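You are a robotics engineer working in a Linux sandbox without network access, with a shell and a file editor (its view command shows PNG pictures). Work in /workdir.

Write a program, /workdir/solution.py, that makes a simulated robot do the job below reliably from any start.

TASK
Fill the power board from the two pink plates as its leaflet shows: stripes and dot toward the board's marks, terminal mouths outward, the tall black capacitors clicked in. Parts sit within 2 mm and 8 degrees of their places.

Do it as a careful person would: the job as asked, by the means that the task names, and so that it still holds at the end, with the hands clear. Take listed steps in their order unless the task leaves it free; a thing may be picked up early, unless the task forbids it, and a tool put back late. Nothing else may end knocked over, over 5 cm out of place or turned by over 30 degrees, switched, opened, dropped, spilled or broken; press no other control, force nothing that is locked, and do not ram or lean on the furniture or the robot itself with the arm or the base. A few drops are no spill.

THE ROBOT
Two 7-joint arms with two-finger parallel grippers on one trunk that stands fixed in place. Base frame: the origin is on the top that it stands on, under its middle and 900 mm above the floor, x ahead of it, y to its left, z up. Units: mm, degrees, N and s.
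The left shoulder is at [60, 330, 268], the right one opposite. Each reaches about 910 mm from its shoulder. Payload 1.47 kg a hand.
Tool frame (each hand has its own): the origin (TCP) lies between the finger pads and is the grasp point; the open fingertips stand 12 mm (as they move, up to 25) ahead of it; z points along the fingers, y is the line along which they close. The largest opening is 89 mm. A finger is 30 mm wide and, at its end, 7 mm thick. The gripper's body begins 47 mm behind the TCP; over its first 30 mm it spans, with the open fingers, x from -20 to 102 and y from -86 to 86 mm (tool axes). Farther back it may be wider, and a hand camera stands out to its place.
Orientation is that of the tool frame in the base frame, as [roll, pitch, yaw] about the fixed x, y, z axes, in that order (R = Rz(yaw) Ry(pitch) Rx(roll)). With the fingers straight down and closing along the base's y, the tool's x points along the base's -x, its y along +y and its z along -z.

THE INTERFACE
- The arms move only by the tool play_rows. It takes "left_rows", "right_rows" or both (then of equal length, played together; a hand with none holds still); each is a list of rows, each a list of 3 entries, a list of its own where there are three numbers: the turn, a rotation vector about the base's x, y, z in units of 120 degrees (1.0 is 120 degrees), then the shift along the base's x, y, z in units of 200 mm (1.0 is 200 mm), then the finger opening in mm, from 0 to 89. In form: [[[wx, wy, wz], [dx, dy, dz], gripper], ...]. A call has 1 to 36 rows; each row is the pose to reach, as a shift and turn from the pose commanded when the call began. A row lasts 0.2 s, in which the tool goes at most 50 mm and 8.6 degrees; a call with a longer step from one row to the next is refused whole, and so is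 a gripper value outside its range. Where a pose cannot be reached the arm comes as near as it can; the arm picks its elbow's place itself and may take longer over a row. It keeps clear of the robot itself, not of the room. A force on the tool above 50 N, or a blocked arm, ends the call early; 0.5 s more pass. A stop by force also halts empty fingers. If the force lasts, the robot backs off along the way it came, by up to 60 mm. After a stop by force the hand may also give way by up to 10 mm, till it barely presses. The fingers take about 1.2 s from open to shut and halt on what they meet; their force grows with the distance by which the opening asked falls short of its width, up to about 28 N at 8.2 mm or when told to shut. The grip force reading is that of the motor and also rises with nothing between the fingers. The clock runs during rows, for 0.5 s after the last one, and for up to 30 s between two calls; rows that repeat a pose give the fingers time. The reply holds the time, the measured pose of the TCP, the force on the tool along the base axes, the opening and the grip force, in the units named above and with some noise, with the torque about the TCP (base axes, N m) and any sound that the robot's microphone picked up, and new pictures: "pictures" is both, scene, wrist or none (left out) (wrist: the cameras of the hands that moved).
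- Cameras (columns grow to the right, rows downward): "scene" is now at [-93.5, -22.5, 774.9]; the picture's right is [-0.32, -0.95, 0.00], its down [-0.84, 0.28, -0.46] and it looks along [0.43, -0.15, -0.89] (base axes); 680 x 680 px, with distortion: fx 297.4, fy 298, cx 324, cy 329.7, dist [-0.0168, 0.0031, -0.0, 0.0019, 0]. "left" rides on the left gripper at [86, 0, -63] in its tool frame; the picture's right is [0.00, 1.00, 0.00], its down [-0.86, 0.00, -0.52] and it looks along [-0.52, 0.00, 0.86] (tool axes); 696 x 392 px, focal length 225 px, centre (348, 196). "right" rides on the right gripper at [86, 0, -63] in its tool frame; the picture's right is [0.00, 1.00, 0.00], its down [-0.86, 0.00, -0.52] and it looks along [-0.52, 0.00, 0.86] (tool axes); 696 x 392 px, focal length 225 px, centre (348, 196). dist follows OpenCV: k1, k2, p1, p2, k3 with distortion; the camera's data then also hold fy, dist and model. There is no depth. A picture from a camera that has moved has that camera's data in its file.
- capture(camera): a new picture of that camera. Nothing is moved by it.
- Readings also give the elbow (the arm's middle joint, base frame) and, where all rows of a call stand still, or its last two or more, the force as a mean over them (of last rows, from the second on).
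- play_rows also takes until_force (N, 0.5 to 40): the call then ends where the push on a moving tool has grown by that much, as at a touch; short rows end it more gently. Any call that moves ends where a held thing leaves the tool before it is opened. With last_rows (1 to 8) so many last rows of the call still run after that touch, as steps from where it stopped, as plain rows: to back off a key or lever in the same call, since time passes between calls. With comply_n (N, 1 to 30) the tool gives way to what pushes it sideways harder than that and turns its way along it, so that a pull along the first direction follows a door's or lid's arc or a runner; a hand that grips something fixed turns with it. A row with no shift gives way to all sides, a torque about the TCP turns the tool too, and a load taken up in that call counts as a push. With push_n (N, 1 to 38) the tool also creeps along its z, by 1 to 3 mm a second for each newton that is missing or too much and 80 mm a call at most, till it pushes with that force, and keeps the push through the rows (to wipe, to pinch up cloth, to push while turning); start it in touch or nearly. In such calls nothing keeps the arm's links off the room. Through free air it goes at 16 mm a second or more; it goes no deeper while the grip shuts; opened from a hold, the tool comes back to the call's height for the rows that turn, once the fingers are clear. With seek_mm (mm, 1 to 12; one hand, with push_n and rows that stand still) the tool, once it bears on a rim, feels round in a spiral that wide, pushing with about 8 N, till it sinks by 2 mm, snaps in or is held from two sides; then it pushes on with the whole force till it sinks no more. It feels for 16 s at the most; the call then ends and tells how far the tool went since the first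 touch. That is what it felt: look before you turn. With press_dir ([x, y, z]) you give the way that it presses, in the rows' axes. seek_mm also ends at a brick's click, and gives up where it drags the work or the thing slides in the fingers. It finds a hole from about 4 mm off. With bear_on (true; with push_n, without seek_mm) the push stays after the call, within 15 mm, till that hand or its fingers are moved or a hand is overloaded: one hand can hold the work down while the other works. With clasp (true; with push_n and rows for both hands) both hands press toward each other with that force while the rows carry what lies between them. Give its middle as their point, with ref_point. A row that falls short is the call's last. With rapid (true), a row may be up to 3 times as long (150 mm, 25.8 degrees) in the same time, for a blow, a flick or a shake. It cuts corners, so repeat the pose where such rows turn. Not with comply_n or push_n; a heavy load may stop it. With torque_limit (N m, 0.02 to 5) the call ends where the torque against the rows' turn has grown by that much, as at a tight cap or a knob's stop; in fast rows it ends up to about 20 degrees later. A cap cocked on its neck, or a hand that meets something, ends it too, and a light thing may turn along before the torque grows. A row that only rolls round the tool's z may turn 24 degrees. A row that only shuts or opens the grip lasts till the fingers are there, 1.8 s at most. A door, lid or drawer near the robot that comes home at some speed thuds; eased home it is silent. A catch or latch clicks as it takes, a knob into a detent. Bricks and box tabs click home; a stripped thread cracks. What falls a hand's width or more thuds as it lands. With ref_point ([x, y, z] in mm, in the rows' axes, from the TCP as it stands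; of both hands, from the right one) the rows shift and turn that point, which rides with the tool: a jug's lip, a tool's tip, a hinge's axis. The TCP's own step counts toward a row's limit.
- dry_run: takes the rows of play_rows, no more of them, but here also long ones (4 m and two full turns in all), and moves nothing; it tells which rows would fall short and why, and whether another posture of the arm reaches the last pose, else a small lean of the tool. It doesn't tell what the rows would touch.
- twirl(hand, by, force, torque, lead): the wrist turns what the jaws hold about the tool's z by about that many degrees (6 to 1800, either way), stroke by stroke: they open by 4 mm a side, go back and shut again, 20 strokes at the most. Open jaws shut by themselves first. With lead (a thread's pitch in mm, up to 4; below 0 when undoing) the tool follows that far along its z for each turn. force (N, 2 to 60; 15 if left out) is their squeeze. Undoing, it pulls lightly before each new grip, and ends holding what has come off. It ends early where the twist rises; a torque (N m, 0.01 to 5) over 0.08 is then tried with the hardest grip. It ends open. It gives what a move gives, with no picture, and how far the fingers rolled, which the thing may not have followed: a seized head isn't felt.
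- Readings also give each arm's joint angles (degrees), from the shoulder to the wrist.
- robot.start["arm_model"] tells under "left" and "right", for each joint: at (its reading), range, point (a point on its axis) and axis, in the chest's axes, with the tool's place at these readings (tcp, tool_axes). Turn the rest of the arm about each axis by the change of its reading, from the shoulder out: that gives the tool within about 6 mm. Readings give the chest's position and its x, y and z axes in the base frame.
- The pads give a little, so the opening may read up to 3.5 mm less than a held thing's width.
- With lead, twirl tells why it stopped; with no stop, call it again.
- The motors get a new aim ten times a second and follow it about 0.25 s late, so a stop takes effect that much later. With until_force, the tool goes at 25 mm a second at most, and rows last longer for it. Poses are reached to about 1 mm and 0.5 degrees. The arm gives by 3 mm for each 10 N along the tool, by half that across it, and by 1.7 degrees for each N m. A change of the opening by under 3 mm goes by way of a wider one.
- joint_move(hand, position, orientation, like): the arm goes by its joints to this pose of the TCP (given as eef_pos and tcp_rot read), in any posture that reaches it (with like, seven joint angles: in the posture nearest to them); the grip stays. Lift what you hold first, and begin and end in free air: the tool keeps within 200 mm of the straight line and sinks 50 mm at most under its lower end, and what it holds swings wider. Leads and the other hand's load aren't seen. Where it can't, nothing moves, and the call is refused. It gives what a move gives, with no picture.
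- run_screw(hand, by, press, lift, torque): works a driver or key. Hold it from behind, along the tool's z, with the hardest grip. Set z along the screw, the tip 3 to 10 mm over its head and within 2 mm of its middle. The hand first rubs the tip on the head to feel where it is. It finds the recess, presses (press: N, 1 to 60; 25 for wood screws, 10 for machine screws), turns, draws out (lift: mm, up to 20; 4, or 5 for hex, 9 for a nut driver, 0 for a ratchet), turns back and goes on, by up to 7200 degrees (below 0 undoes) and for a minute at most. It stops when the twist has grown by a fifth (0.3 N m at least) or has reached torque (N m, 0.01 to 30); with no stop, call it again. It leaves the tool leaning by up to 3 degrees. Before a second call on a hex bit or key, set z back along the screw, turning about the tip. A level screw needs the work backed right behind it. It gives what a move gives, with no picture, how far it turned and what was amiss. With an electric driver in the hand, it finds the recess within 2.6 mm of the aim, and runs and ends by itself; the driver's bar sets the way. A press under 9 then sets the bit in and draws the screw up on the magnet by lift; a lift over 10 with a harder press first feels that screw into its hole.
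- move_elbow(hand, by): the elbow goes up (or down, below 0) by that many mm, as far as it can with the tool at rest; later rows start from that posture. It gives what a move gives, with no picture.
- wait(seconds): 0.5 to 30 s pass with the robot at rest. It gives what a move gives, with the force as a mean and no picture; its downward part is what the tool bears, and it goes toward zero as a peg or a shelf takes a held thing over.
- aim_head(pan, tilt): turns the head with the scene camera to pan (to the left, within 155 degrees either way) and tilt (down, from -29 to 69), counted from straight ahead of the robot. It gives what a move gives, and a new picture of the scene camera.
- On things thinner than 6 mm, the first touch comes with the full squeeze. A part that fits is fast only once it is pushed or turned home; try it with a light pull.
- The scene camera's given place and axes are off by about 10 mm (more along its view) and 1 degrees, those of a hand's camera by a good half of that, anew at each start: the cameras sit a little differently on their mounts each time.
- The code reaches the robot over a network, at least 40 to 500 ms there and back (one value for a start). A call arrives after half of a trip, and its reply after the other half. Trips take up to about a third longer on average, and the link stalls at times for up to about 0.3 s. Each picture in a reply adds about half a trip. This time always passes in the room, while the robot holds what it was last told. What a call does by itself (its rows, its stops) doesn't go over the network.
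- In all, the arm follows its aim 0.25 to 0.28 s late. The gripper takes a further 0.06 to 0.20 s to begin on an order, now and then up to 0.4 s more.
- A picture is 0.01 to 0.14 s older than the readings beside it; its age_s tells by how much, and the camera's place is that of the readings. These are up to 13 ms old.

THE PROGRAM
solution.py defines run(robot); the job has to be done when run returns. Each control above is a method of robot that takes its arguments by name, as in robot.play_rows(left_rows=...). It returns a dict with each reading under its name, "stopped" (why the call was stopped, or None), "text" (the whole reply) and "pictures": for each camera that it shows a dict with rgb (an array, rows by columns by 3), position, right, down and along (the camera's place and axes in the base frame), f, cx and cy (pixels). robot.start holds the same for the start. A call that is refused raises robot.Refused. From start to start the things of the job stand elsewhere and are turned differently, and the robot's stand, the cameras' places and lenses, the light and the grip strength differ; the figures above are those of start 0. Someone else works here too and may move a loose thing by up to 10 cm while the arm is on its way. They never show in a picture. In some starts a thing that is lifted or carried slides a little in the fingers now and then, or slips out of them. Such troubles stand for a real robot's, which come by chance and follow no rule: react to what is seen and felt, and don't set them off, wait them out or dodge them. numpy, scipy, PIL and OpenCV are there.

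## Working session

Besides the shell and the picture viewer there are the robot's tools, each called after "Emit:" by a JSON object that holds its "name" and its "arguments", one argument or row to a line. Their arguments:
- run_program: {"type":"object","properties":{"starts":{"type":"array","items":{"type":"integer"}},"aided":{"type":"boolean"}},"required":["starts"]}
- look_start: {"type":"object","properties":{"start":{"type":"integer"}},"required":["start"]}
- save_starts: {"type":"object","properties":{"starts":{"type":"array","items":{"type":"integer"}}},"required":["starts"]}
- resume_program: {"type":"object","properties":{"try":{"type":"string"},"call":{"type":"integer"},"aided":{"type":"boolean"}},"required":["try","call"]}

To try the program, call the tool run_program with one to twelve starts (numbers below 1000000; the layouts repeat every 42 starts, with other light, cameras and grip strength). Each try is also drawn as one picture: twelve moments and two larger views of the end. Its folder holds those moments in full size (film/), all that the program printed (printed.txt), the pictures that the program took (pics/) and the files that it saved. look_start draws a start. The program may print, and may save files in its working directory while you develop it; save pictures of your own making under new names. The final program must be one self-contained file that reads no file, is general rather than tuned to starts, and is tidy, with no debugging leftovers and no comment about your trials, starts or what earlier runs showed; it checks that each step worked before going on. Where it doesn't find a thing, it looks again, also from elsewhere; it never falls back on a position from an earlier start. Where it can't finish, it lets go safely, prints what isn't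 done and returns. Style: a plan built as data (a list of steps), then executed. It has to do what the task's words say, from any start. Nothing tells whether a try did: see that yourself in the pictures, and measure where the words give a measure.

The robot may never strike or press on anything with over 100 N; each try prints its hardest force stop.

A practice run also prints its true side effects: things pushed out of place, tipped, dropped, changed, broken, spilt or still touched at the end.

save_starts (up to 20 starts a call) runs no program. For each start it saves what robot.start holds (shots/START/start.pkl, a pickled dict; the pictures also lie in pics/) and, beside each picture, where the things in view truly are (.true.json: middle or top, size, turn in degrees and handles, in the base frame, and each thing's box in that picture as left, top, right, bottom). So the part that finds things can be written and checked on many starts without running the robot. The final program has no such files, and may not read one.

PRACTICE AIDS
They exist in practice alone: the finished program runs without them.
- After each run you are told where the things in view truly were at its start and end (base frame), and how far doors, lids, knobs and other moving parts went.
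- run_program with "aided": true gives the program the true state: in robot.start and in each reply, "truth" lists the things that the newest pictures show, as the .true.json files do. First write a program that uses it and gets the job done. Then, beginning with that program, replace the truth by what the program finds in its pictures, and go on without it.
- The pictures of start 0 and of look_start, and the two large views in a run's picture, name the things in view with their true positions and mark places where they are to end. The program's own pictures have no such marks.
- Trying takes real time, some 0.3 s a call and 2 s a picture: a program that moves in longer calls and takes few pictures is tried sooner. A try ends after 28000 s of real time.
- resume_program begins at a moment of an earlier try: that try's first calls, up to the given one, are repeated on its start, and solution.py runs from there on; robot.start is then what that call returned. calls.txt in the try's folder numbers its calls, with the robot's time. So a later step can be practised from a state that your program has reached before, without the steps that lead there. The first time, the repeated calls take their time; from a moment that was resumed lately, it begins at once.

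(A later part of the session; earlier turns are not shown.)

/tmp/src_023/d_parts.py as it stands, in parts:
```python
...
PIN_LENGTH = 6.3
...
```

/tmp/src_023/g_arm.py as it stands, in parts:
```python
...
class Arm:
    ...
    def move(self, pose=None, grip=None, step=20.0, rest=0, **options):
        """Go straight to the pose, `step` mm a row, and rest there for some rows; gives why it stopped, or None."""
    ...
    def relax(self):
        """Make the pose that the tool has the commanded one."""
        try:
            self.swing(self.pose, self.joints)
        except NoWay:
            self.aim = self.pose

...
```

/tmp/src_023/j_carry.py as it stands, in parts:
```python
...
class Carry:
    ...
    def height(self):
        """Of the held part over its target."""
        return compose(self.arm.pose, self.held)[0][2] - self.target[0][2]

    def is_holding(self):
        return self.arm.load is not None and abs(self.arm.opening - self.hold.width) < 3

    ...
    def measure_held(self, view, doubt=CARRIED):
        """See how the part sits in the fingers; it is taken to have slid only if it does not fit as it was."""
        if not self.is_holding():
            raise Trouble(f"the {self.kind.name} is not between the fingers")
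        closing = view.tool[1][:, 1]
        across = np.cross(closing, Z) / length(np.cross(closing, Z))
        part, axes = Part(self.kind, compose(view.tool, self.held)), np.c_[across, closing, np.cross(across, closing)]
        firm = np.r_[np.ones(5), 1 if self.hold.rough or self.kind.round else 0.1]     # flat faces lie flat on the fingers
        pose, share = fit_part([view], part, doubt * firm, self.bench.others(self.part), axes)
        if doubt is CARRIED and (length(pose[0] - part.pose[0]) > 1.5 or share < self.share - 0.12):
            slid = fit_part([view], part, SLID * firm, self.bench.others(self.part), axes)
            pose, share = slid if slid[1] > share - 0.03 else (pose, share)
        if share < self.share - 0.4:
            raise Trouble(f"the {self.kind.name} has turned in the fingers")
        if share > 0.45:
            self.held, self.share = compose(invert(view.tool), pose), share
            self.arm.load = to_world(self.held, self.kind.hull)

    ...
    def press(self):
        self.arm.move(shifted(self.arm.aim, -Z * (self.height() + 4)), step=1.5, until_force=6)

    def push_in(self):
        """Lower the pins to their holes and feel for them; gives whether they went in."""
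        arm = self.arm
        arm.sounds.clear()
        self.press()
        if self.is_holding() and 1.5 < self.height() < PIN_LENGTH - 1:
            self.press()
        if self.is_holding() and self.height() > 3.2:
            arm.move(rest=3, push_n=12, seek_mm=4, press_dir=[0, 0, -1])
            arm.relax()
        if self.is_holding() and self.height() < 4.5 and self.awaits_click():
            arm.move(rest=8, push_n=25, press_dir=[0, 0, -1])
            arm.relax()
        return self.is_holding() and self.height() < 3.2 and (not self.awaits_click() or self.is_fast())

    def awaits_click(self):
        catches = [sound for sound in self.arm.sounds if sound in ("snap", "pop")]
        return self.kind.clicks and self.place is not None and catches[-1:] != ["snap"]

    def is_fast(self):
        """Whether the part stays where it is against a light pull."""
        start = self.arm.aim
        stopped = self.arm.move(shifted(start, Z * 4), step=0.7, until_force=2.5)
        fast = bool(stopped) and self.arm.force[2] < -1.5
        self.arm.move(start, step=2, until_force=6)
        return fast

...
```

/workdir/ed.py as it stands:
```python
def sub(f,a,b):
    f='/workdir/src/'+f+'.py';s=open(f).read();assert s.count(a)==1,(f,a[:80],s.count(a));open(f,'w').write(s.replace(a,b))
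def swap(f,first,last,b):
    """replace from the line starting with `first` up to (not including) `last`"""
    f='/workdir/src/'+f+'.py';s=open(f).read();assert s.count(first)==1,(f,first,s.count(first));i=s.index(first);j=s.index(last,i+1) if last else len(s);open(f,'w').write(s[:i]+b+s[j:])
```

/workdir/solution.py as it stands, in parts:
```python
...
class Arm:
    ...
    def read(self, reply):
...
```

```bash
cd /workdir && python - <<'E'
from ed import *
swap('j_carry','    def push_in(self):','    def awaits_click','''    def push_in(self):
        """Lower the pins to their holes and feel for them; gives whether they went in."""
        arm, seated = self.arm, 3.2
        arm.sounds.clear()
        self.press()
        if self.is_holding() and 1.5 < self.height() < PIN_LENGTH - 1:
            self.press()
        touch = self.height()
        if self.is_holding() and touch > seated:
            arm.move(rest=3, push_n=12, seek_mm=4, press_dir=[0, 0, -1])
            arm.relax()
            if touch - self.height() > PIN_LENGTH - 1.3:    # sinking by a pin's length says more than the pictures do
                seated += 1.3
        if self.is_holding() and self.height() < 4.5 and self.awaits_click():
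            arm.move(rest=8, push_n=25, press_dir=[0, 0, -1])
            arm.relax()
        return self.is_holding() and self.height() < seated and (not self.awaits_click() or self.is_fast())

''')
sub('j_carry','        if share < self.share - 0.4:','        if share < min(self.share - 0.4, 0.5):')
E
grep -n "part.pose = self.target\|part.pose = None, self.target" src/j_carry.py; cat build.py
```

```text
196:        arm.load, part.pose = None, self.target
203:            part.pose = self.target
"""build.py [extra files]: solution.py = src/[a-h]*.py + extras"""
import sys,glob
open('solution.py','w').write(''.join(open(f).read() for f in sorted(glob.glob('src/*.py'))+sys.argv[1:]))
```

```bash
cd /workdir && cat src/b_kin.py
```

```text
# ---------------------------------------------------------------- the arms' kinematics

SHOULDER = {"left": np.array([60.0, 330.0, 268.0]), "right": np.array([60.0, -330.0, 268.0])}
JOINT_SIGN = {"left": np.array([-1, 1, -1, 1, -1, 1, -1]), "right": np.ones(7)}
JOINT_LOW = np.array([-175, -116, -175, -3, -175, -95, -175.0])
JOINT_HIGH = np.array([175, 118, 175, 181, 175, 178, 175.0])
UPPER_ARM = np.array([52.5, 0, 293])
FOREARM = np.array([-77.5, 0, 342.5])
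WRIST_TO_TCP = np.array([-76, 0, 246.7])
# The right arm works close to its own base, which it reaches only with the wrist turned over.
WRIST_ROLL = {"left": 0.0, "right": -158.0}
# While one arm works, the other waits in this posture.
PARKED = {"left": np.array([-33, -37, -2, 141, 0, 76, 56.0]), "right": np.array([-66, 8, 0, 112, -160, -66, 0.0])}


def arm_frames(hand, joints):
    """Poses of the shoulder, upper arm, forearm, wrist and tool."""
    q = np.asarray(joints) * JOINT_SIGN[hand]
    shoulder = SHOULDER[hand], rot_z(q[0])
    upper = SHOULDER[hand], shoulder[1] @ rot_y(q[1]) @ rot_z(q[2])
    fore = to_world(upper, UPPER_ARM), upper[1] @ rot_y(q[3])
    wrist = to_world(fore, FOREARM), fore[1] @ rot_z(q[4]) @ rot_y(q[5])
    return shoulder, upper, fore, wrist, (to_world(wrist, WRIST_TO_TCP), wrist[1] @ rot_z(q[6] + 180))


def tool_pose(hand, joints):
    return arm_frames(hand, joints)[-1]


def turns_about(axis, angles):
    return Rotation.from_rotvec(np.outer(angles, axis), degrees=True).as_matrix()


def solve_joints(hand, pose, last_joints):
    """Rows of all joint angles within the ranges that reach the pose with the last joint at one of the given angles."""
    sign, q7 = JOINT_SIGN[hand], np.repeat(last_joints, 4)
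    branch, side = np.resize([1, 1, -1, -1], len(q7)), np.resize([1, -1], len(q7))
    wrist = pose[1] @ turns_about(Z, -180 - q7 * sign[6])
    reach = (pose[0] - SHOULDER[hand]) @ wrist - WRIST_TO_TCP
    upper, fore = length(UPPER_ARM), length(FOREARM)
    bend = (np.sum(reach ** 2, axis=1) - upper ** 2 - fore ** 2) / (2 * upper * fore)
    q4 = np.degrees(np.arccos(bend.clip(-1, 1)) + np.arctan2(*UPPER_ARM[::2]) - np.arctan2(*FOREARM[::2]))
    span = turns_about(Y, -q4) @ UPPER_ARM + FOREARM
    ratio = span[:, 2] / np.hypot(reach[:, 0], reach[:, 2])
    q6 = np.degrees(branch * np.arccos(ratio.clip(-1, 1)) - np.arctan2(reach[:, 0], reach[:, 2]))
    bent = np.einsum("nij,nj->ni", turns_about(Y, q6), reach)
    q5 = np.degrees(np.arctan2(span[:, 1], span[:, 0]) - np.arctan2(bent[:, 1], bent[:, 0]))
    arm = wrist @ turns_about(Y, -q6) @ turns_about(Z, -q5) @ turns_about(Y, -q4)
    q1, q2, q3 = np.degrees([np.arctan2(side * arm[:, 1, 2], side * arm[:, 0, 2]), side * np.arccos(arm[:, 2, 2].clip(-1, 1)),
                             np.arctan2(side * arm[:, 2, 1], -side * arm[:, 2, 0])])
    joints = wrap(np.c_[q1, q2, q3, q4, q5, q6, q7] * sign)
    joints[:, 3], joints[:, 6] = q4, q7
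    return joints[(abs(bend) < 1) & (abs(ratio) < 1) & np.all((joints > JOINT_LOW + 2) & (joints < JOINT_HIGH - 2), axis=1)]


def strain(hand, joints):
    """How awkward a posture is: wrist rolled from how the arm likes it, elbow swung out or back, joints near their ends."""
    backward = np.maximum(0, -np.cos(np.radians(joints[..., 0])) * np.sin(np.radians(joints[..., 1])) - 0.6)
    near_limit = np.maximum(0, 18 - np.minimum(joints - JOINT_LOW, JOINT_HIGH - joints))
    return abs(joints[..., 4] - WRIST_ROLL[hand]) / 15 + (joints[..., 2] / 70) ** 2 + 30 * backward + near_limit.sum(axis=-1) / 3


def postures(hand, pose, near=None):
    """Distinct postures for a tool pose, first those that are handy and close to the posture `near`."""
    found = solve_joints(hand, pose, np.arange(-164, 165, 4.0))
    found = found[np.all(abs(found[:, :3]) < (150, 75, 110), axis=1) & (abs(found[:, 4] - WRIST_ROLL[hand]) < 110)]
    found = found[np.argsort(strain(hand, found) + (0 if near is None else abs(found - near)[:, :6].max(axis=1) / 50))]
    while len(found):
        yield found[0]
        found = found[abs(found - found[0]).max(axis=1) > 12]


def follow(hand, joints, pose):
    """The posture that a short straight move from `joints` to the pose ends in, or None."""
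    twist = turn_between(tool_pose(hand, joints)[1], pose[1]) @ pose[1][:, 2]
    near = solve_joints(hand, pose, joints[6] + twist * JOINT_SIGN[hand][6] + np.sinh(np.linspace(-3.9, 3.9, 35)))
    near = near[np.abs(near - joints).max(axis=1) < 60]
    return near[np.argmin(np.linalg.norm(near - joints, axis=1))] if len(near) else None


# ---------------------------------------------------------------- keeping clear of things

def box_points(x, y, z, spacing=14.0):
    """Points on the faces of a box given by three (low, high) ranges."""
    axes = [np.linspace(*ends, int(np.ceil((ends[1] - ends[0]) / spacing)) + 1) for ends in (x, y, z)]
    points = np.array(list(product(*axes)))
    ends = np.array([x, y, z])
    return points[np.any((points == ends[:, 0]) | (points == ends[:, 1]), axis=1)]


def fingertip_reach(opening):
    """How far the fingertips stand ahead of the TCP."""
    return float(np.interp(opening, [0, 15, 30, 45, 60, 75, 89], [24.8, 25.4, 25, 23.7, 21, 17, 12]))


def finger_boxes(opening):
    """Ranges in the tool frame that the two fingers fill, from their tips back."""
    tip, gap = fingertip_reach(opening), opening / 2
    pieces = ((0, 7, 9, 0), (0, 14, 42, 9), (0, 28, 58, 42), (0, 51, 85, 58))
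    return [((-15.5, 15.5), tuple(sorted((side * (gap + inner), side * (gap + outer)))), (tip - back, tip - front))
            for inner, outer, back, front in pieces for side in (1, -1)]


HAND_BODY = np.vstack([box_points((-22, 22), (-50, 50), (-80, -47)),
                       box_points((-37, 37), (-50, 50), (-160, -110)),
                       box_points((-59, -30), (-18, 18), (-127, -82)),
                       box_points((72, 100), (-18, 18), (-100, -55)),
                       box_points((100, 112), (-18, 18), (-100, -70))])


@lru_cache(maxsize=None)
def finger_points(opening):
    return np.vstack([box_points(*ranges, spacing=6.0 if k < 4 else 14.0)
                      for k, ranges in enumerate(finger_boxes(opening))])


def box_distance(points, ranges):
    x, y, z = (np.abs(points[..., axis] - (low + high) / 2) - (high - low) / 2 for axis, (low, high) in enumerate(ranges))
    outside = np.sqrt(np.maximum(x, 0) ** 2 + np.maximum(y, 0) ** 2 + np.maximum(z, 0) ** 2)
    return outside + np.minimum(np.maximum(np.maximum(x, y), z), 0)


def rod_distance(points, first, second, radius):
    axis = np.subtract(second, first)
    share = np.clip((points - first) @ axis / (axis @ axis), 0, 1)
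    return np.linalg.norm(points - first - share[:, None] * axis, axis=-1) - radius


@dataclass
class Block:
    """A box, or the cylinder within it."""
    pose: tuple
    ranges: tuple
    round: bool = False

    def distance(self, points):
        local = to_local(self.pose, points)
        if self.round:
            local = np.stack([np.hypot(local[..., 0], local[..., 1]), 0 * local[..., 1], local[..., 2]], axis=-1)
        return box_distance(local, self.ranges)


def gap(blocks, points):
    """The least distance from any of the blocks, for each set of points; more than 10 mm counts as 10."""
    low, high = (np.array([end(points[..., axis]) for axis in range(3)]) for end in (np.min, np.max))
    middle, reach = (low + high) / 2, length(high - low) / 2 + 10
    gaps = [block.distance(points).min(axis=-1) for block in blocks if block.distance(middle) < reach]
    return np.min(gaps + [np.full(points.shape[:-2], 10.0)], axis=0)


def distance_from(blocks, points):
    return np.min([block.distance(points) for block in blocks], axis=0)


def hand_points(opening, load=None):
    return np.vstack([HAND_BODY, finger_points(round(opening))] + ([] if load is None else [load]))


def link_spheres(hand, joints):
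    """Middles and radii of spheres round the wrist, and last four round the forearm."""
    fore, wrist = arm_frames(hand, joints)[2:4]
    middles = np.vstack([to_world(wrist, [(0, -15, 0), (0, 35, 0), (0, -35, 0), (-76, 0, 0), (-76, 0, 60)]),
                         to_world(fore, [(0, 0, 0), (-77.5, 0, 90), (-77.5, 0, 180), (-77.5, 0, 260)])])
    return middles, np.array([52, 45, 45, 45, 40, 70, 52, 50, 50])


def body_rods(hand, joints):
    """Ends and radii of rods round an arm's column, shoulder and upper arm."""
    shoulder, upper = arm_frames(hand, joints)[:2]
    return [(shoulder[0] * (1, 1, 0), shoulder[0], 68), (shoulder[0], to_world(shoulder, Y * 70 * JOINT_SIGN[hand][0]), 68),
            (shoulder[0], to_world(upper, Z * 250), 66)]


OTHER_ARM = {"left": body_rods("right", PARKED["right"]), "right": body_rods("left", PARKED["left"])}


def arm_clearance(hand, joints, opening, load, furniture):
    """The least distance of the hand, its load and the forearm from furniture and from the robot's own body."""
    middles, radii = link_spheres(hand, joints)
    points = np.vstack([to_world(tool_pose(hand, joints), hand_points(opening, load)), middles])
    radii = np.r_[np.zeros(len(points) - len(radii)), radii]
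    near = np.min([distance_from(furniture, points)] + [rod_distance(points, *rod) - 6 for rod in OTHER_ARM[hand]], axis=0)
    near[:-4] = np.min([near[:-4]] + [rod_distance(points[:-4], *rod) for rod in body_rods(hand, joints)], axis=0)
    return (near - radii).min()


def link_gap(hand, joints, blocks):
    middles, radii = link_spheres(hand, joints)
    return (distance_from(blocks, middles) - radii).min()


TALLEST_THING = 60.0
BENCH_TOP = [Block(BASE, ((-300, 1000), (-1000, 1000), (-50, TALLEST_THING)))]
AIR_SPACE = ((60, 520), (-680, 560), (0, 560))
LEEWAY = 7.0


@dataclass
class Course:
    """An arm's moves by its joints, with the fingers' opening and its load's points, past furniture and over blocks."""
    hand: str
    opening: float
    load: np.ndarray
    furniture: list
    blocks: list

    def leeway(self, joints):
        points = to_world(tool_pose(self.hand, joints), hand_points(self.opening, self.load))
        low = points[points[:, 2] < max(TALLEST_THING + 30, points[:, 2].min() + 1)]
        return min(gap(self.blocks, low), link_gap(self.hand, joints, self.blocks),
                   arm_clearance(self.hand, joints, self.opening, self.load, self.furniture) - 5)

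    def is_free(self, start, goal):
        """Whether a direct move comes hardly nearer to anything than its ends are."""
        first, last = (self.leeway(joints) - 2.5 for joints in (start, goal))
        stretch = length(tool_pose(self.hand, goal)[0] - tool_pose(self.hand, start)[0])
        shares = np.linspace(0, 1, int(max(np.abs(goal - start).max() / 6, stretch / 14)) + 3)[1:-1]
        return all(self.leeway(start + share * (goal - start)) >= min(LEEWAY, first + 40 * share, last + 40 * (1 - share))
                   for share in sorted(shares, key=lambda share: abs(share - 0.5)))

    def by_ways(self, start, goal):
        """Postures near the direct way, higher or nearer to the bench's open middle, each with a cost."""
        heights = [tool_pose(self.hand, joints)[0][2] for joints in (start, goal)]
        for share in np.linspace(0, 1, 5):
            joints = start + share * (goal - start)
            place, rotation = tool_pose(self.hand, joints)
            place[2] = np.interp(share, (0, 1), heights)
            outward = (place - SHOULDER[self.hand]) * (1, 1, 0)
            outward *= 300 / length(outward) - 1
            ahead = X * (290 - place[0])
            for shift, rise in product((0 * Z, ahead / 2, ahead, outward / 3, outward), (3, 15, 40, 100, 190)):
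                via = follow(self.hand, joints, (place + shift + Z * rise, rotation))
                if via is not None and self.leeway(via) > LEEWAY:
                    yield via, 20 + (rise + length(shift) / 3) * (0.3 if self.load is None else 1)

    def route(self, start, goals):
        """Postures to pass on a free way to one of the first goals, or None."""
        for goal in islice(goals, 4):
            if stops := self.low_way(start, goal) or self.wander(start, goal):
                return stops
        return None

    def low_way(self, start, goal):
        """Postures to pass on a short, low and free way from one posture to another, or None."""
        if self.is_free(start, goal):
            return [goal]
        nodes, tolls = zip((start, 0), (goal, 0), *self.by_ways(start, goal))
        queue, reached = [(0.0, 0.0, [0])], set()
        while queue and len(reached) < 40:
            _, cost, path = heappop(queue)
            last = path[-1]
            if last in reached or (last and not self.is_free(nodes[path[-2]], nodes[last])):
                continue
            if last == 1:
                return [nodes[index] for index in path[1:]]
            reached.add(last)
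            for index in set(range(len(nodes))) - reached if len(path) < 5 else ():
                more = cost + tolls[index] + length(nodes[index] - nodes[last]) / 2
                heappush(queue, (more + 0.6 * length(goal - nodes[index]), more, path + [index]))
        return None

    def grow(self, tree, aim):
        """Add to a tree of ways a free step from its nearest posture toward the aim; gives the longer way, or None."""
        way = tree[np.argmin(np.linalg.norm([way[-1] - aim for way in tree], axis=1))]
        joints = way[-1] + (aim - way[-1]) * 30 / max(30, np.abs(aim - way[-1]).max())
        if (box_distance(tool_pose(self.hand, joints)[0], AIR_SPACE) < 0 and self.leeway(joints) > LEEWAY
                and self.is_free(way[-1], joints)):
            tree.append(way + [joints])
            return tree[-1]
        return None

    def wander(self, start, goal):
        """Postures to pass on a free way that is found by growing trees at random from both ends, or None."""
        random, trees = np.random.default_rng(0), ([[start]], [[goal]])
        for turn in range(1500):
            aim = start + random.uniform() * (goal - start) + random.normal(0, random.uniform(10, 70), 7)
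            one = self.grow(trees[turn % 2], aim.clip(JOINT_LOW + 4, JOINT_HIGH - 4))
            while one and (other := self.grow(trees[1 - turn % 2], one[-1])):
                if length(other[-1] - one[-1]) < 0.1:
                    return self.shortened(other + one[-2::-1] if turn % 2 else one + other[-2::-1])
        return None

    def shortened(self, way):
        """The postures of a free way, after its first, that cannot be left out."""
        last = next(k for k in range(len(way) - 1, 0, -1) if k == 1 or self.is_free(way[0], way[k]))
        return [way[last]] + (self.shortened(way[last:]) if way[last + 1:] else [])


def split_leg(hand, start, goal):
    """Cut a move by the joints into pieces in which the tool stays near a straight line."""
    places = np.array([tool_pose(hand, start + share * (goal - start))[0] for share in np.linspace(0, 1, 7)])
    stray = rod_distance(places, places[0], places[-1] + 1e-3, 0).max()
    sink = min(places[0, 2], places[-1, 2]) - places[:, 2].min()
    if stray < 90 and sink < 20 and np.abs(goal - start)[:6].max() < 120:
        return [goal]
    middle = (start + goal) / 2
    return split_leg(hand, start, middle) + split_leg(hand, middle, goal)
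```

```bash
cd /workdir && export OMP_NUM_THREADS=1 OPENBLAS_NUM_THREADS=1 && python build.py && python - <<'E'
import ast,re,collections
s=open('solution.py').read();t=ast.parse(s)
defs=[]
for n in ast.walk(t):
    if isinstance(n,(ast.FunctionDef,ast.ClassDef)): defs.append(n.name)
    if isinstance(n,(ast.Import,ast.ImportFrom)): defs+= [(a.asname or a.name) for a in n.names]
for n in t.body:
    if isinstance(n,ast.Assign):
        for x in ast.walk(n.targets[0]):
            if isinstance(x,ast.Name): defs.append(x.id)
for n in ast.walk(t):
    if isinstance(n,ast.Attribute) and isinstance(n.ctx,ast.Store): defs.append(n.attr)
for d in sorted(set(defs)):
    if len(re.findall(r'\b'+re.escape(d)+r'\b',s))<2: print('unused',d)
print(max(map(len,s.split('\n'))), sum(len(l)>120 for l in s.split('\n')), len(s.split('\n')))
print([l for l in s.split('\n') if 'print' in l or 'open(' in l or 'truth' in l or 'pickle' in l])
import importlib.util
sp=importlib.util.spec_from_file_location('solution','solution.py');m=importlib.util.module_from_spec(sp)
import sys; sys.modules['solution']=m; sp.loader.exec_module(m); print(len(m.PLAN))
E
cat src/c_view.py src/e_board.py
```

```text
unused __post_init__
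129 33 2415
['            print(f"Trouble in \'{step.name}\': {trouble}")', '    print("\\n".join(f"Not done: {step.name}" for step in undone()) or "The board is filled.")']
25
# ---------------------------------------------------------------- pictures

# Ranges of log(red / green), log(blue / green) and log brightness, once the plates' pink is scaled to PINK.
COLOURS = {
    "pink": ((0.36, 0.46), (0.08, 0.16), (4.3, 5.2)),
    "black": ((-0.08, 0.45), (-0.13, 0.14), (0.0, 4.22)),
    "dark": ((-0.1, 0.45), (-0.3, 0.14), (0.0, 3.75)),
    "grey": ((0.0, 0.25), (0.0, 0.09), (4.1, 5.1)),
    "white": ((-0.03, 0.26), (-0.04, 0.09), (4.5, 6.0)),
    "mirror": ((0.02, 0.35), (0.02, 0.14), (4.2, 6.0)),
    "steel": ((0.02, 0.34), (0.02, 0.14), (3.5, 6.0)),
    "blue": ((-0.4, 0.08), (0.33, 0.56), (3.6, 5.0)),
    "brown": ((0.33, 0.65), (-0.34, -0.08), (3.7, 4.85)),
    "copper": ((0.25, 0.85), (-1.05, -0.25), (3.5, 4.8)),
    "green": ((-0.52, -0.03), (-0.55, -0.25), (3.9, 5.1)),
    "orange": ((0.5, 0.82), (-0.85, -0.24), (4.0, 5.15)),
    "purple": ((0.22, 0.55), (0.28, 0.72), (3.8, 4.75)),
    "red": ((0.7, 1.2), (-0.1, 0.1), (4.3, 4.8)),
    "yellow": ((0.16, 0.42), (-1.25, -0.5), (4.0, 5.15)),
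}
COLOUR_SLACK = np.array([0.06, 0.08, 0.2], np.float32)
PINK = np.array([160, 100, 115], np.float32)
colour_index = list(COLOURS).index
EDGE, FREE = -2, -1
CAMERA_MOUNT = np.array([86.0, 0, -63]), np.array([[0, 1, 0], [-0.8555, 0, -0.5178], [-0.5178, 0, 0.8555]]).T
CAMERA_DOUBT = np.array([6.0, 6.0, 6.0, 0.6, 0.6, 0.6, 0.7])


@dataclass
class Camera:
    """A hand's camera and its errors as learnt from the board: the mount's shift and turn, per cent of focal length."""
    error: np.ndarray = field(default_factory=lambda: np.zeros(7))
    cast: np.ndarray = field(default_factory=lambda: np.ones(3, np.float32))
    pink: np.ndarray = field(default_factory=PINK.copy)

    def mount(self):
        return compose(CAMERA_MOUNT, (self.error[:3], rot_vec(self.error[3:6])))


class View:
    """One picture of a hand's camera and the tool pose at which it was taken."""

    def __init__(self, picture, tool, opening, camera):
        self.rgb = picture["rgb"].astype(np.float32)
        self.given_focal, self.centre = picture["f"], np.array([picture["cx"], picture["cy"]])
        self.tool, self.opening, self.camera = tool, opening, camera

    @property
    def pose(self):
        return compose(self.tool, self.camera.mount())

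    @property
    def focal(self):
        return self.given_focal * (1 + self.camera.error[6] / 100)

    def project(self, points):
        local = to_local(self.pose, points)
        return local[..., :2] / np.maximum(local[..., 2:], 1.0) * self.focal + self.centre

    def rays(self, pixels):
        flat = (np.asarray(pixels, float) - self.centre) / self.focal
        return np.concatenate([flat, np.ones(flat.shape[:-1] + (1,))], axis=-1) @ self.pose[1].T

    def on_level(self, pixels, height):
        origin, rays = self.pose[0], self.rays(pixels)
        return origin + rays * (height - origin[2]) / np.minimum(rays[..., 2:], -1e-3)

    def inside(self, pixels, margin=1):
        return np.all((pixels >= margin) & (pixels <= np.array(self.rgb.shape[1::-1]) - 1 - margin), axis=-1)

    def sample(self, pixels):
        """Colours at a 2-D array of pixel positions."""
        pixels = pixels.astype(np.float32)
        return cv2.remap(self.rgb, pixels[..., 0], pixels[..., 1], cv2.INTER_CUBIC, borderMode=cv2.BORDER_REPLICATE)

    @cached_property
    def balanced(self):
        """Red, green and blue without the camera's colour cast, which the white bench shows."""
        white = (self.rgb.max(axis=2) < 1.22 * self.rgb.min(axis=2)) & (self.rgb[..., 1] > 80)
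        if white.mean() > 0.2:
            self.camera.cast = np.median(self.rgb[white] / self.rgb[white][:, 1:2], axis=0)
        return np.moveaxis(self.rgb / self.camera.cast + 1, -1, 0)

    @property
    def pinkish(self):
        red, green, blue = self.balanced
        return (red > 1.27 * green) & (red < 1.8 * green) & (blue > green) & (blue < 0.88 * red) & (red > 50)

    @property
    def greenish(self):
        red, green, blue = self.balanced + 4
        return (green > 1.2 * red) & (green > 1.08 * blue)

    @cached_property
    def colours(self):
        """For each pixel how well it fits each of the COLOURS, if it is at an EDGE, and if it is FREE of the fingers."""
        pink = self.rgb[self.pinkish]
        if len(pink) > 2500:
            self.camera.pink = np.median(pink, axis=0)
        logs = np.log(self.rgb * (PINK / self.camera.pink) + 15)
        traits = np.dstack([logs[..., 0] - logs[..., 1], logs[..., 2] - logs[..., 1], logs.mean(axis=2)])
        free = np.zeros(traits.shape[:2], np.uint8)
        free[1:-1, 1:-1] = 1
        for ranges in finger_boxes(self.opening):
            corners = self.project(to_world(self.tool, list(product(*ranges))))
            cv2.fillConvexPoly(free, cv2.convexHull(np.round(corners).astype(np.int32)), 0)
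        excess = [(np.maximum(low - traits, traits - high) / COLOUR_SLACK).max(axis=2)
                  for low, high in (np.float32(ranges).T for ranges in COLOURS.values())]
        contrast = cv2.morphologyEx(cv2.blur(logs, (2, 2)), cv2.MORPH_GRADIENT, np.ones((3, 3))).max(axis=2)
        layers = [1 - beyond for beyond in excess] + [contrast / 0.1 - 0.6, 1]
        return np.array([np.clip(layer, 0, 1) * free for layer in layers], np.float32)

    def colour_at(self, points, colour):
        """The entries of `colours` where the points show."""
        pixels = np.clip(self.project(points) + 0.5, 0, np.array(self.rgb.shape[1::-1]) - 1).astype(int)
        return self.colours[colour, pixels[..., 1], pixels[..., 0]], self.colours[FREE, pixels[..., 1], pixels[..., 0]]


def grid(half_x, half_y, step):
    """A level grid of points about the origin; columns run along x, rows along y."""
    xs, ys = (np.arange(-round(half / step), round(half / step) + 1) * step for half in (half_x, half_y))
    return np.stack(np.broadcast_arrays(xs[None, :], ys[:, None], 0.0), axis=-1)


def peak_offset(before, peak, after):
    return 0.5 * (before - after) / np.minimum(before + after - 2 * peak, -1e-6)


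# ---------------------------------------------------------------- finding the board

BOARD_HEIGHT = 19.0
PADS = np.array([(place[0] + u, place[1] + v, 0) for kind in KINDS for place in kind.places for u, v in kind.pins])


@lru_cache(maxsize=None)
def pad_templates(step):
    """A solder pad, a dark hole in a bright ring, as cameras of different sharpness show it."""
    radius = np.linalg.norm(grid(6.0, 6.0, step), axis=-1)
    ring = np.where(radius < 1.2, 0, np.where(radius < 2.4, 1, 0.15)).astype(np.float32)
    cut = round(3.0 / step)
    return [cv2.GaussianBlur(ring, (0, 0), blur / step)[cut:-cut, cut:-cut] for blur in (0.4, 0.65, 0.85)]


def pad_likeness(view, pixels, step):
    grey = view.sample(pixels).mean(axis=2)
    return np.max([cv2.matchTemplate(grey, template, cv2.TM_CCOEFF_NORMED) for template in pad_templates(step)], axis=0)


def spot_board(view, height):
    """The rough pose of the board anywhere in the picture, by the pattern of its pads; or None."""
    points = grid(230, 260, 0.5) + view.on_level(view.centre, height)
    match, points = pad_likeness(view, view.project(points), 0.5), points[6:-6, 6:-6]
    peaks = (match == cv2.dilate(match, np.ones((9, 9)))) & (match > 0.7) & view.inside(view.project(points), 4)
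    spots = points[peaks][np.argsort(-match[peaks])[:100], :2]
    if len(spots) < 6:
        return None
    best = (0, None, None)
    for yaw, scale in product(np.arange(0, 360, 1.5), (0.94, 0.97, 1.0, 1.03, 1.06)):
        middles = spots[:, None] - scale * (PADS @ rot_z(yaw).T)[None, :, :2]
        cells = np.floor((middles - middles.min(axis=(0, 1))) / 2.5).astype(int)
        votes = np.zeros(cells.max(axis=(0, 1)) + 2, np.float32)
        np.add.at(votes, (cells[..., 0], cells[..., 1]), 1)
        votes = votes[1:, 1:] + votes[:-1, 1:] + votes[1:, :-1] + votes[:-1, :-1]
        if votes.max() > best[0]:
            offset = cells - np.unravel_index(votes.argmax(), votes.shape)
            best = (votes.max(), yaw, np.nonzero(np.all((offset >= 0) & (offset <= 1), axis=-1)))
    count, yaw, (spot, pad) = best
    if count < max(6, 0.3 * min(len(spots), len(PADS))):
        return None
    seen = view.project(np.c_[spots[spot], np.full(len(spot), height)])
    middle = np.median(spots[spot] - (PADS[pad] @ rot_z(yaw).T)[:, :2], axis=0)
    fit = least_squares(lambda x: (view.project(to_world(flat_pose(*x), PADS[pad])) - seen).ravel(),
                        [*middle, height, yaw], loss="soft_l1")
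    return flat_pose(*fit.x)


def find_pads(view, board, search=2.0):
    """Which pads show near where the board's pose puts them, and at which pixels."""
    step = 0.2
    patch = grid(3.0 + search, 3.0 + search, step)
    found, pixels = [], []
    for index, pad in enumerate(PADS):
        where = view.project(to_world(board, pad + patch))
        if not view.inside(where).all():
            continue
        match = pad_likeness(view, where, step)
        row, col = np.unravel_index(match.argmax(), match.shape)
        if match[row, col] > 0.8 and 0 < min(row, col) and max(row, col) < len(match) - 1:
            fine = np.array([col + peak_offset(*match[row, col - 1:col + 2]),
                             row + peak_offset(*match[row - 1:row + 2, col])]) - len(match) // 2
            found.append(index)
            pixels.append(view.project(to_world(board, pad + np.r_[fine * step, 0])))
    return np.array(found, int), np.array(pixels).reshape(-1, 2)


def calibrate(camera, sightings, board):
    """Fit the camera's mount and the board's pose to (view, pad numbers, pixels); gives the pose and the misfit."""
    def misfit(x):
        camera.error = x[3:]
        pose = flat_pose(x[0], x[1], BOARD_HEIGHT, x[2])
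        seen = [(view.project(to_world(pose, PADS[pads])) - pixels).ravel() for view, pads, pixels in sightings]
        return np.concatenate(seen + [x[3:] / CAMERA_DOUBT * 0.5])

    x = least_squares(misfit, np.r_[board[0][:2], yaw_of(board[1]), camera.error], loss="soft_l1", f_scale=0.5).x
    return flat_pose(x[0], x[1], BOARD_HEIGHT, x[2]), float(np.std(misfit(x)[:-7]))


def track_board(view, board):
    """The board's pose in this view, starting from a pose within 2 mm; None if too few pads agree."""
    pads, pixels = find_pads(view, board)
    if len(pads) < 4:
        return None
    start = np.r_[board[0][:2], BOARD_HEIGHT, yaw_of(board[1])]

    def misfit(x):
        seen = (view.project(to_world(flat_pose(*x), PADS[pads])) - pixels).ravel()
        return np.r_[seen, (x - start) * [0.05, 0.05, 1.0, 1.0]]

    fit = least_squares(misfit, start, loss="soft_l1", f_scale=0.3)
    agree = np.linalg.norm(misfit(fit.x)[:-4].reshape(-1, 2), axis=1) < 0.7
    return flat_pose(*fit.x) if agree.sum() >= max(4, 0.6 * len(pads)) else None
```

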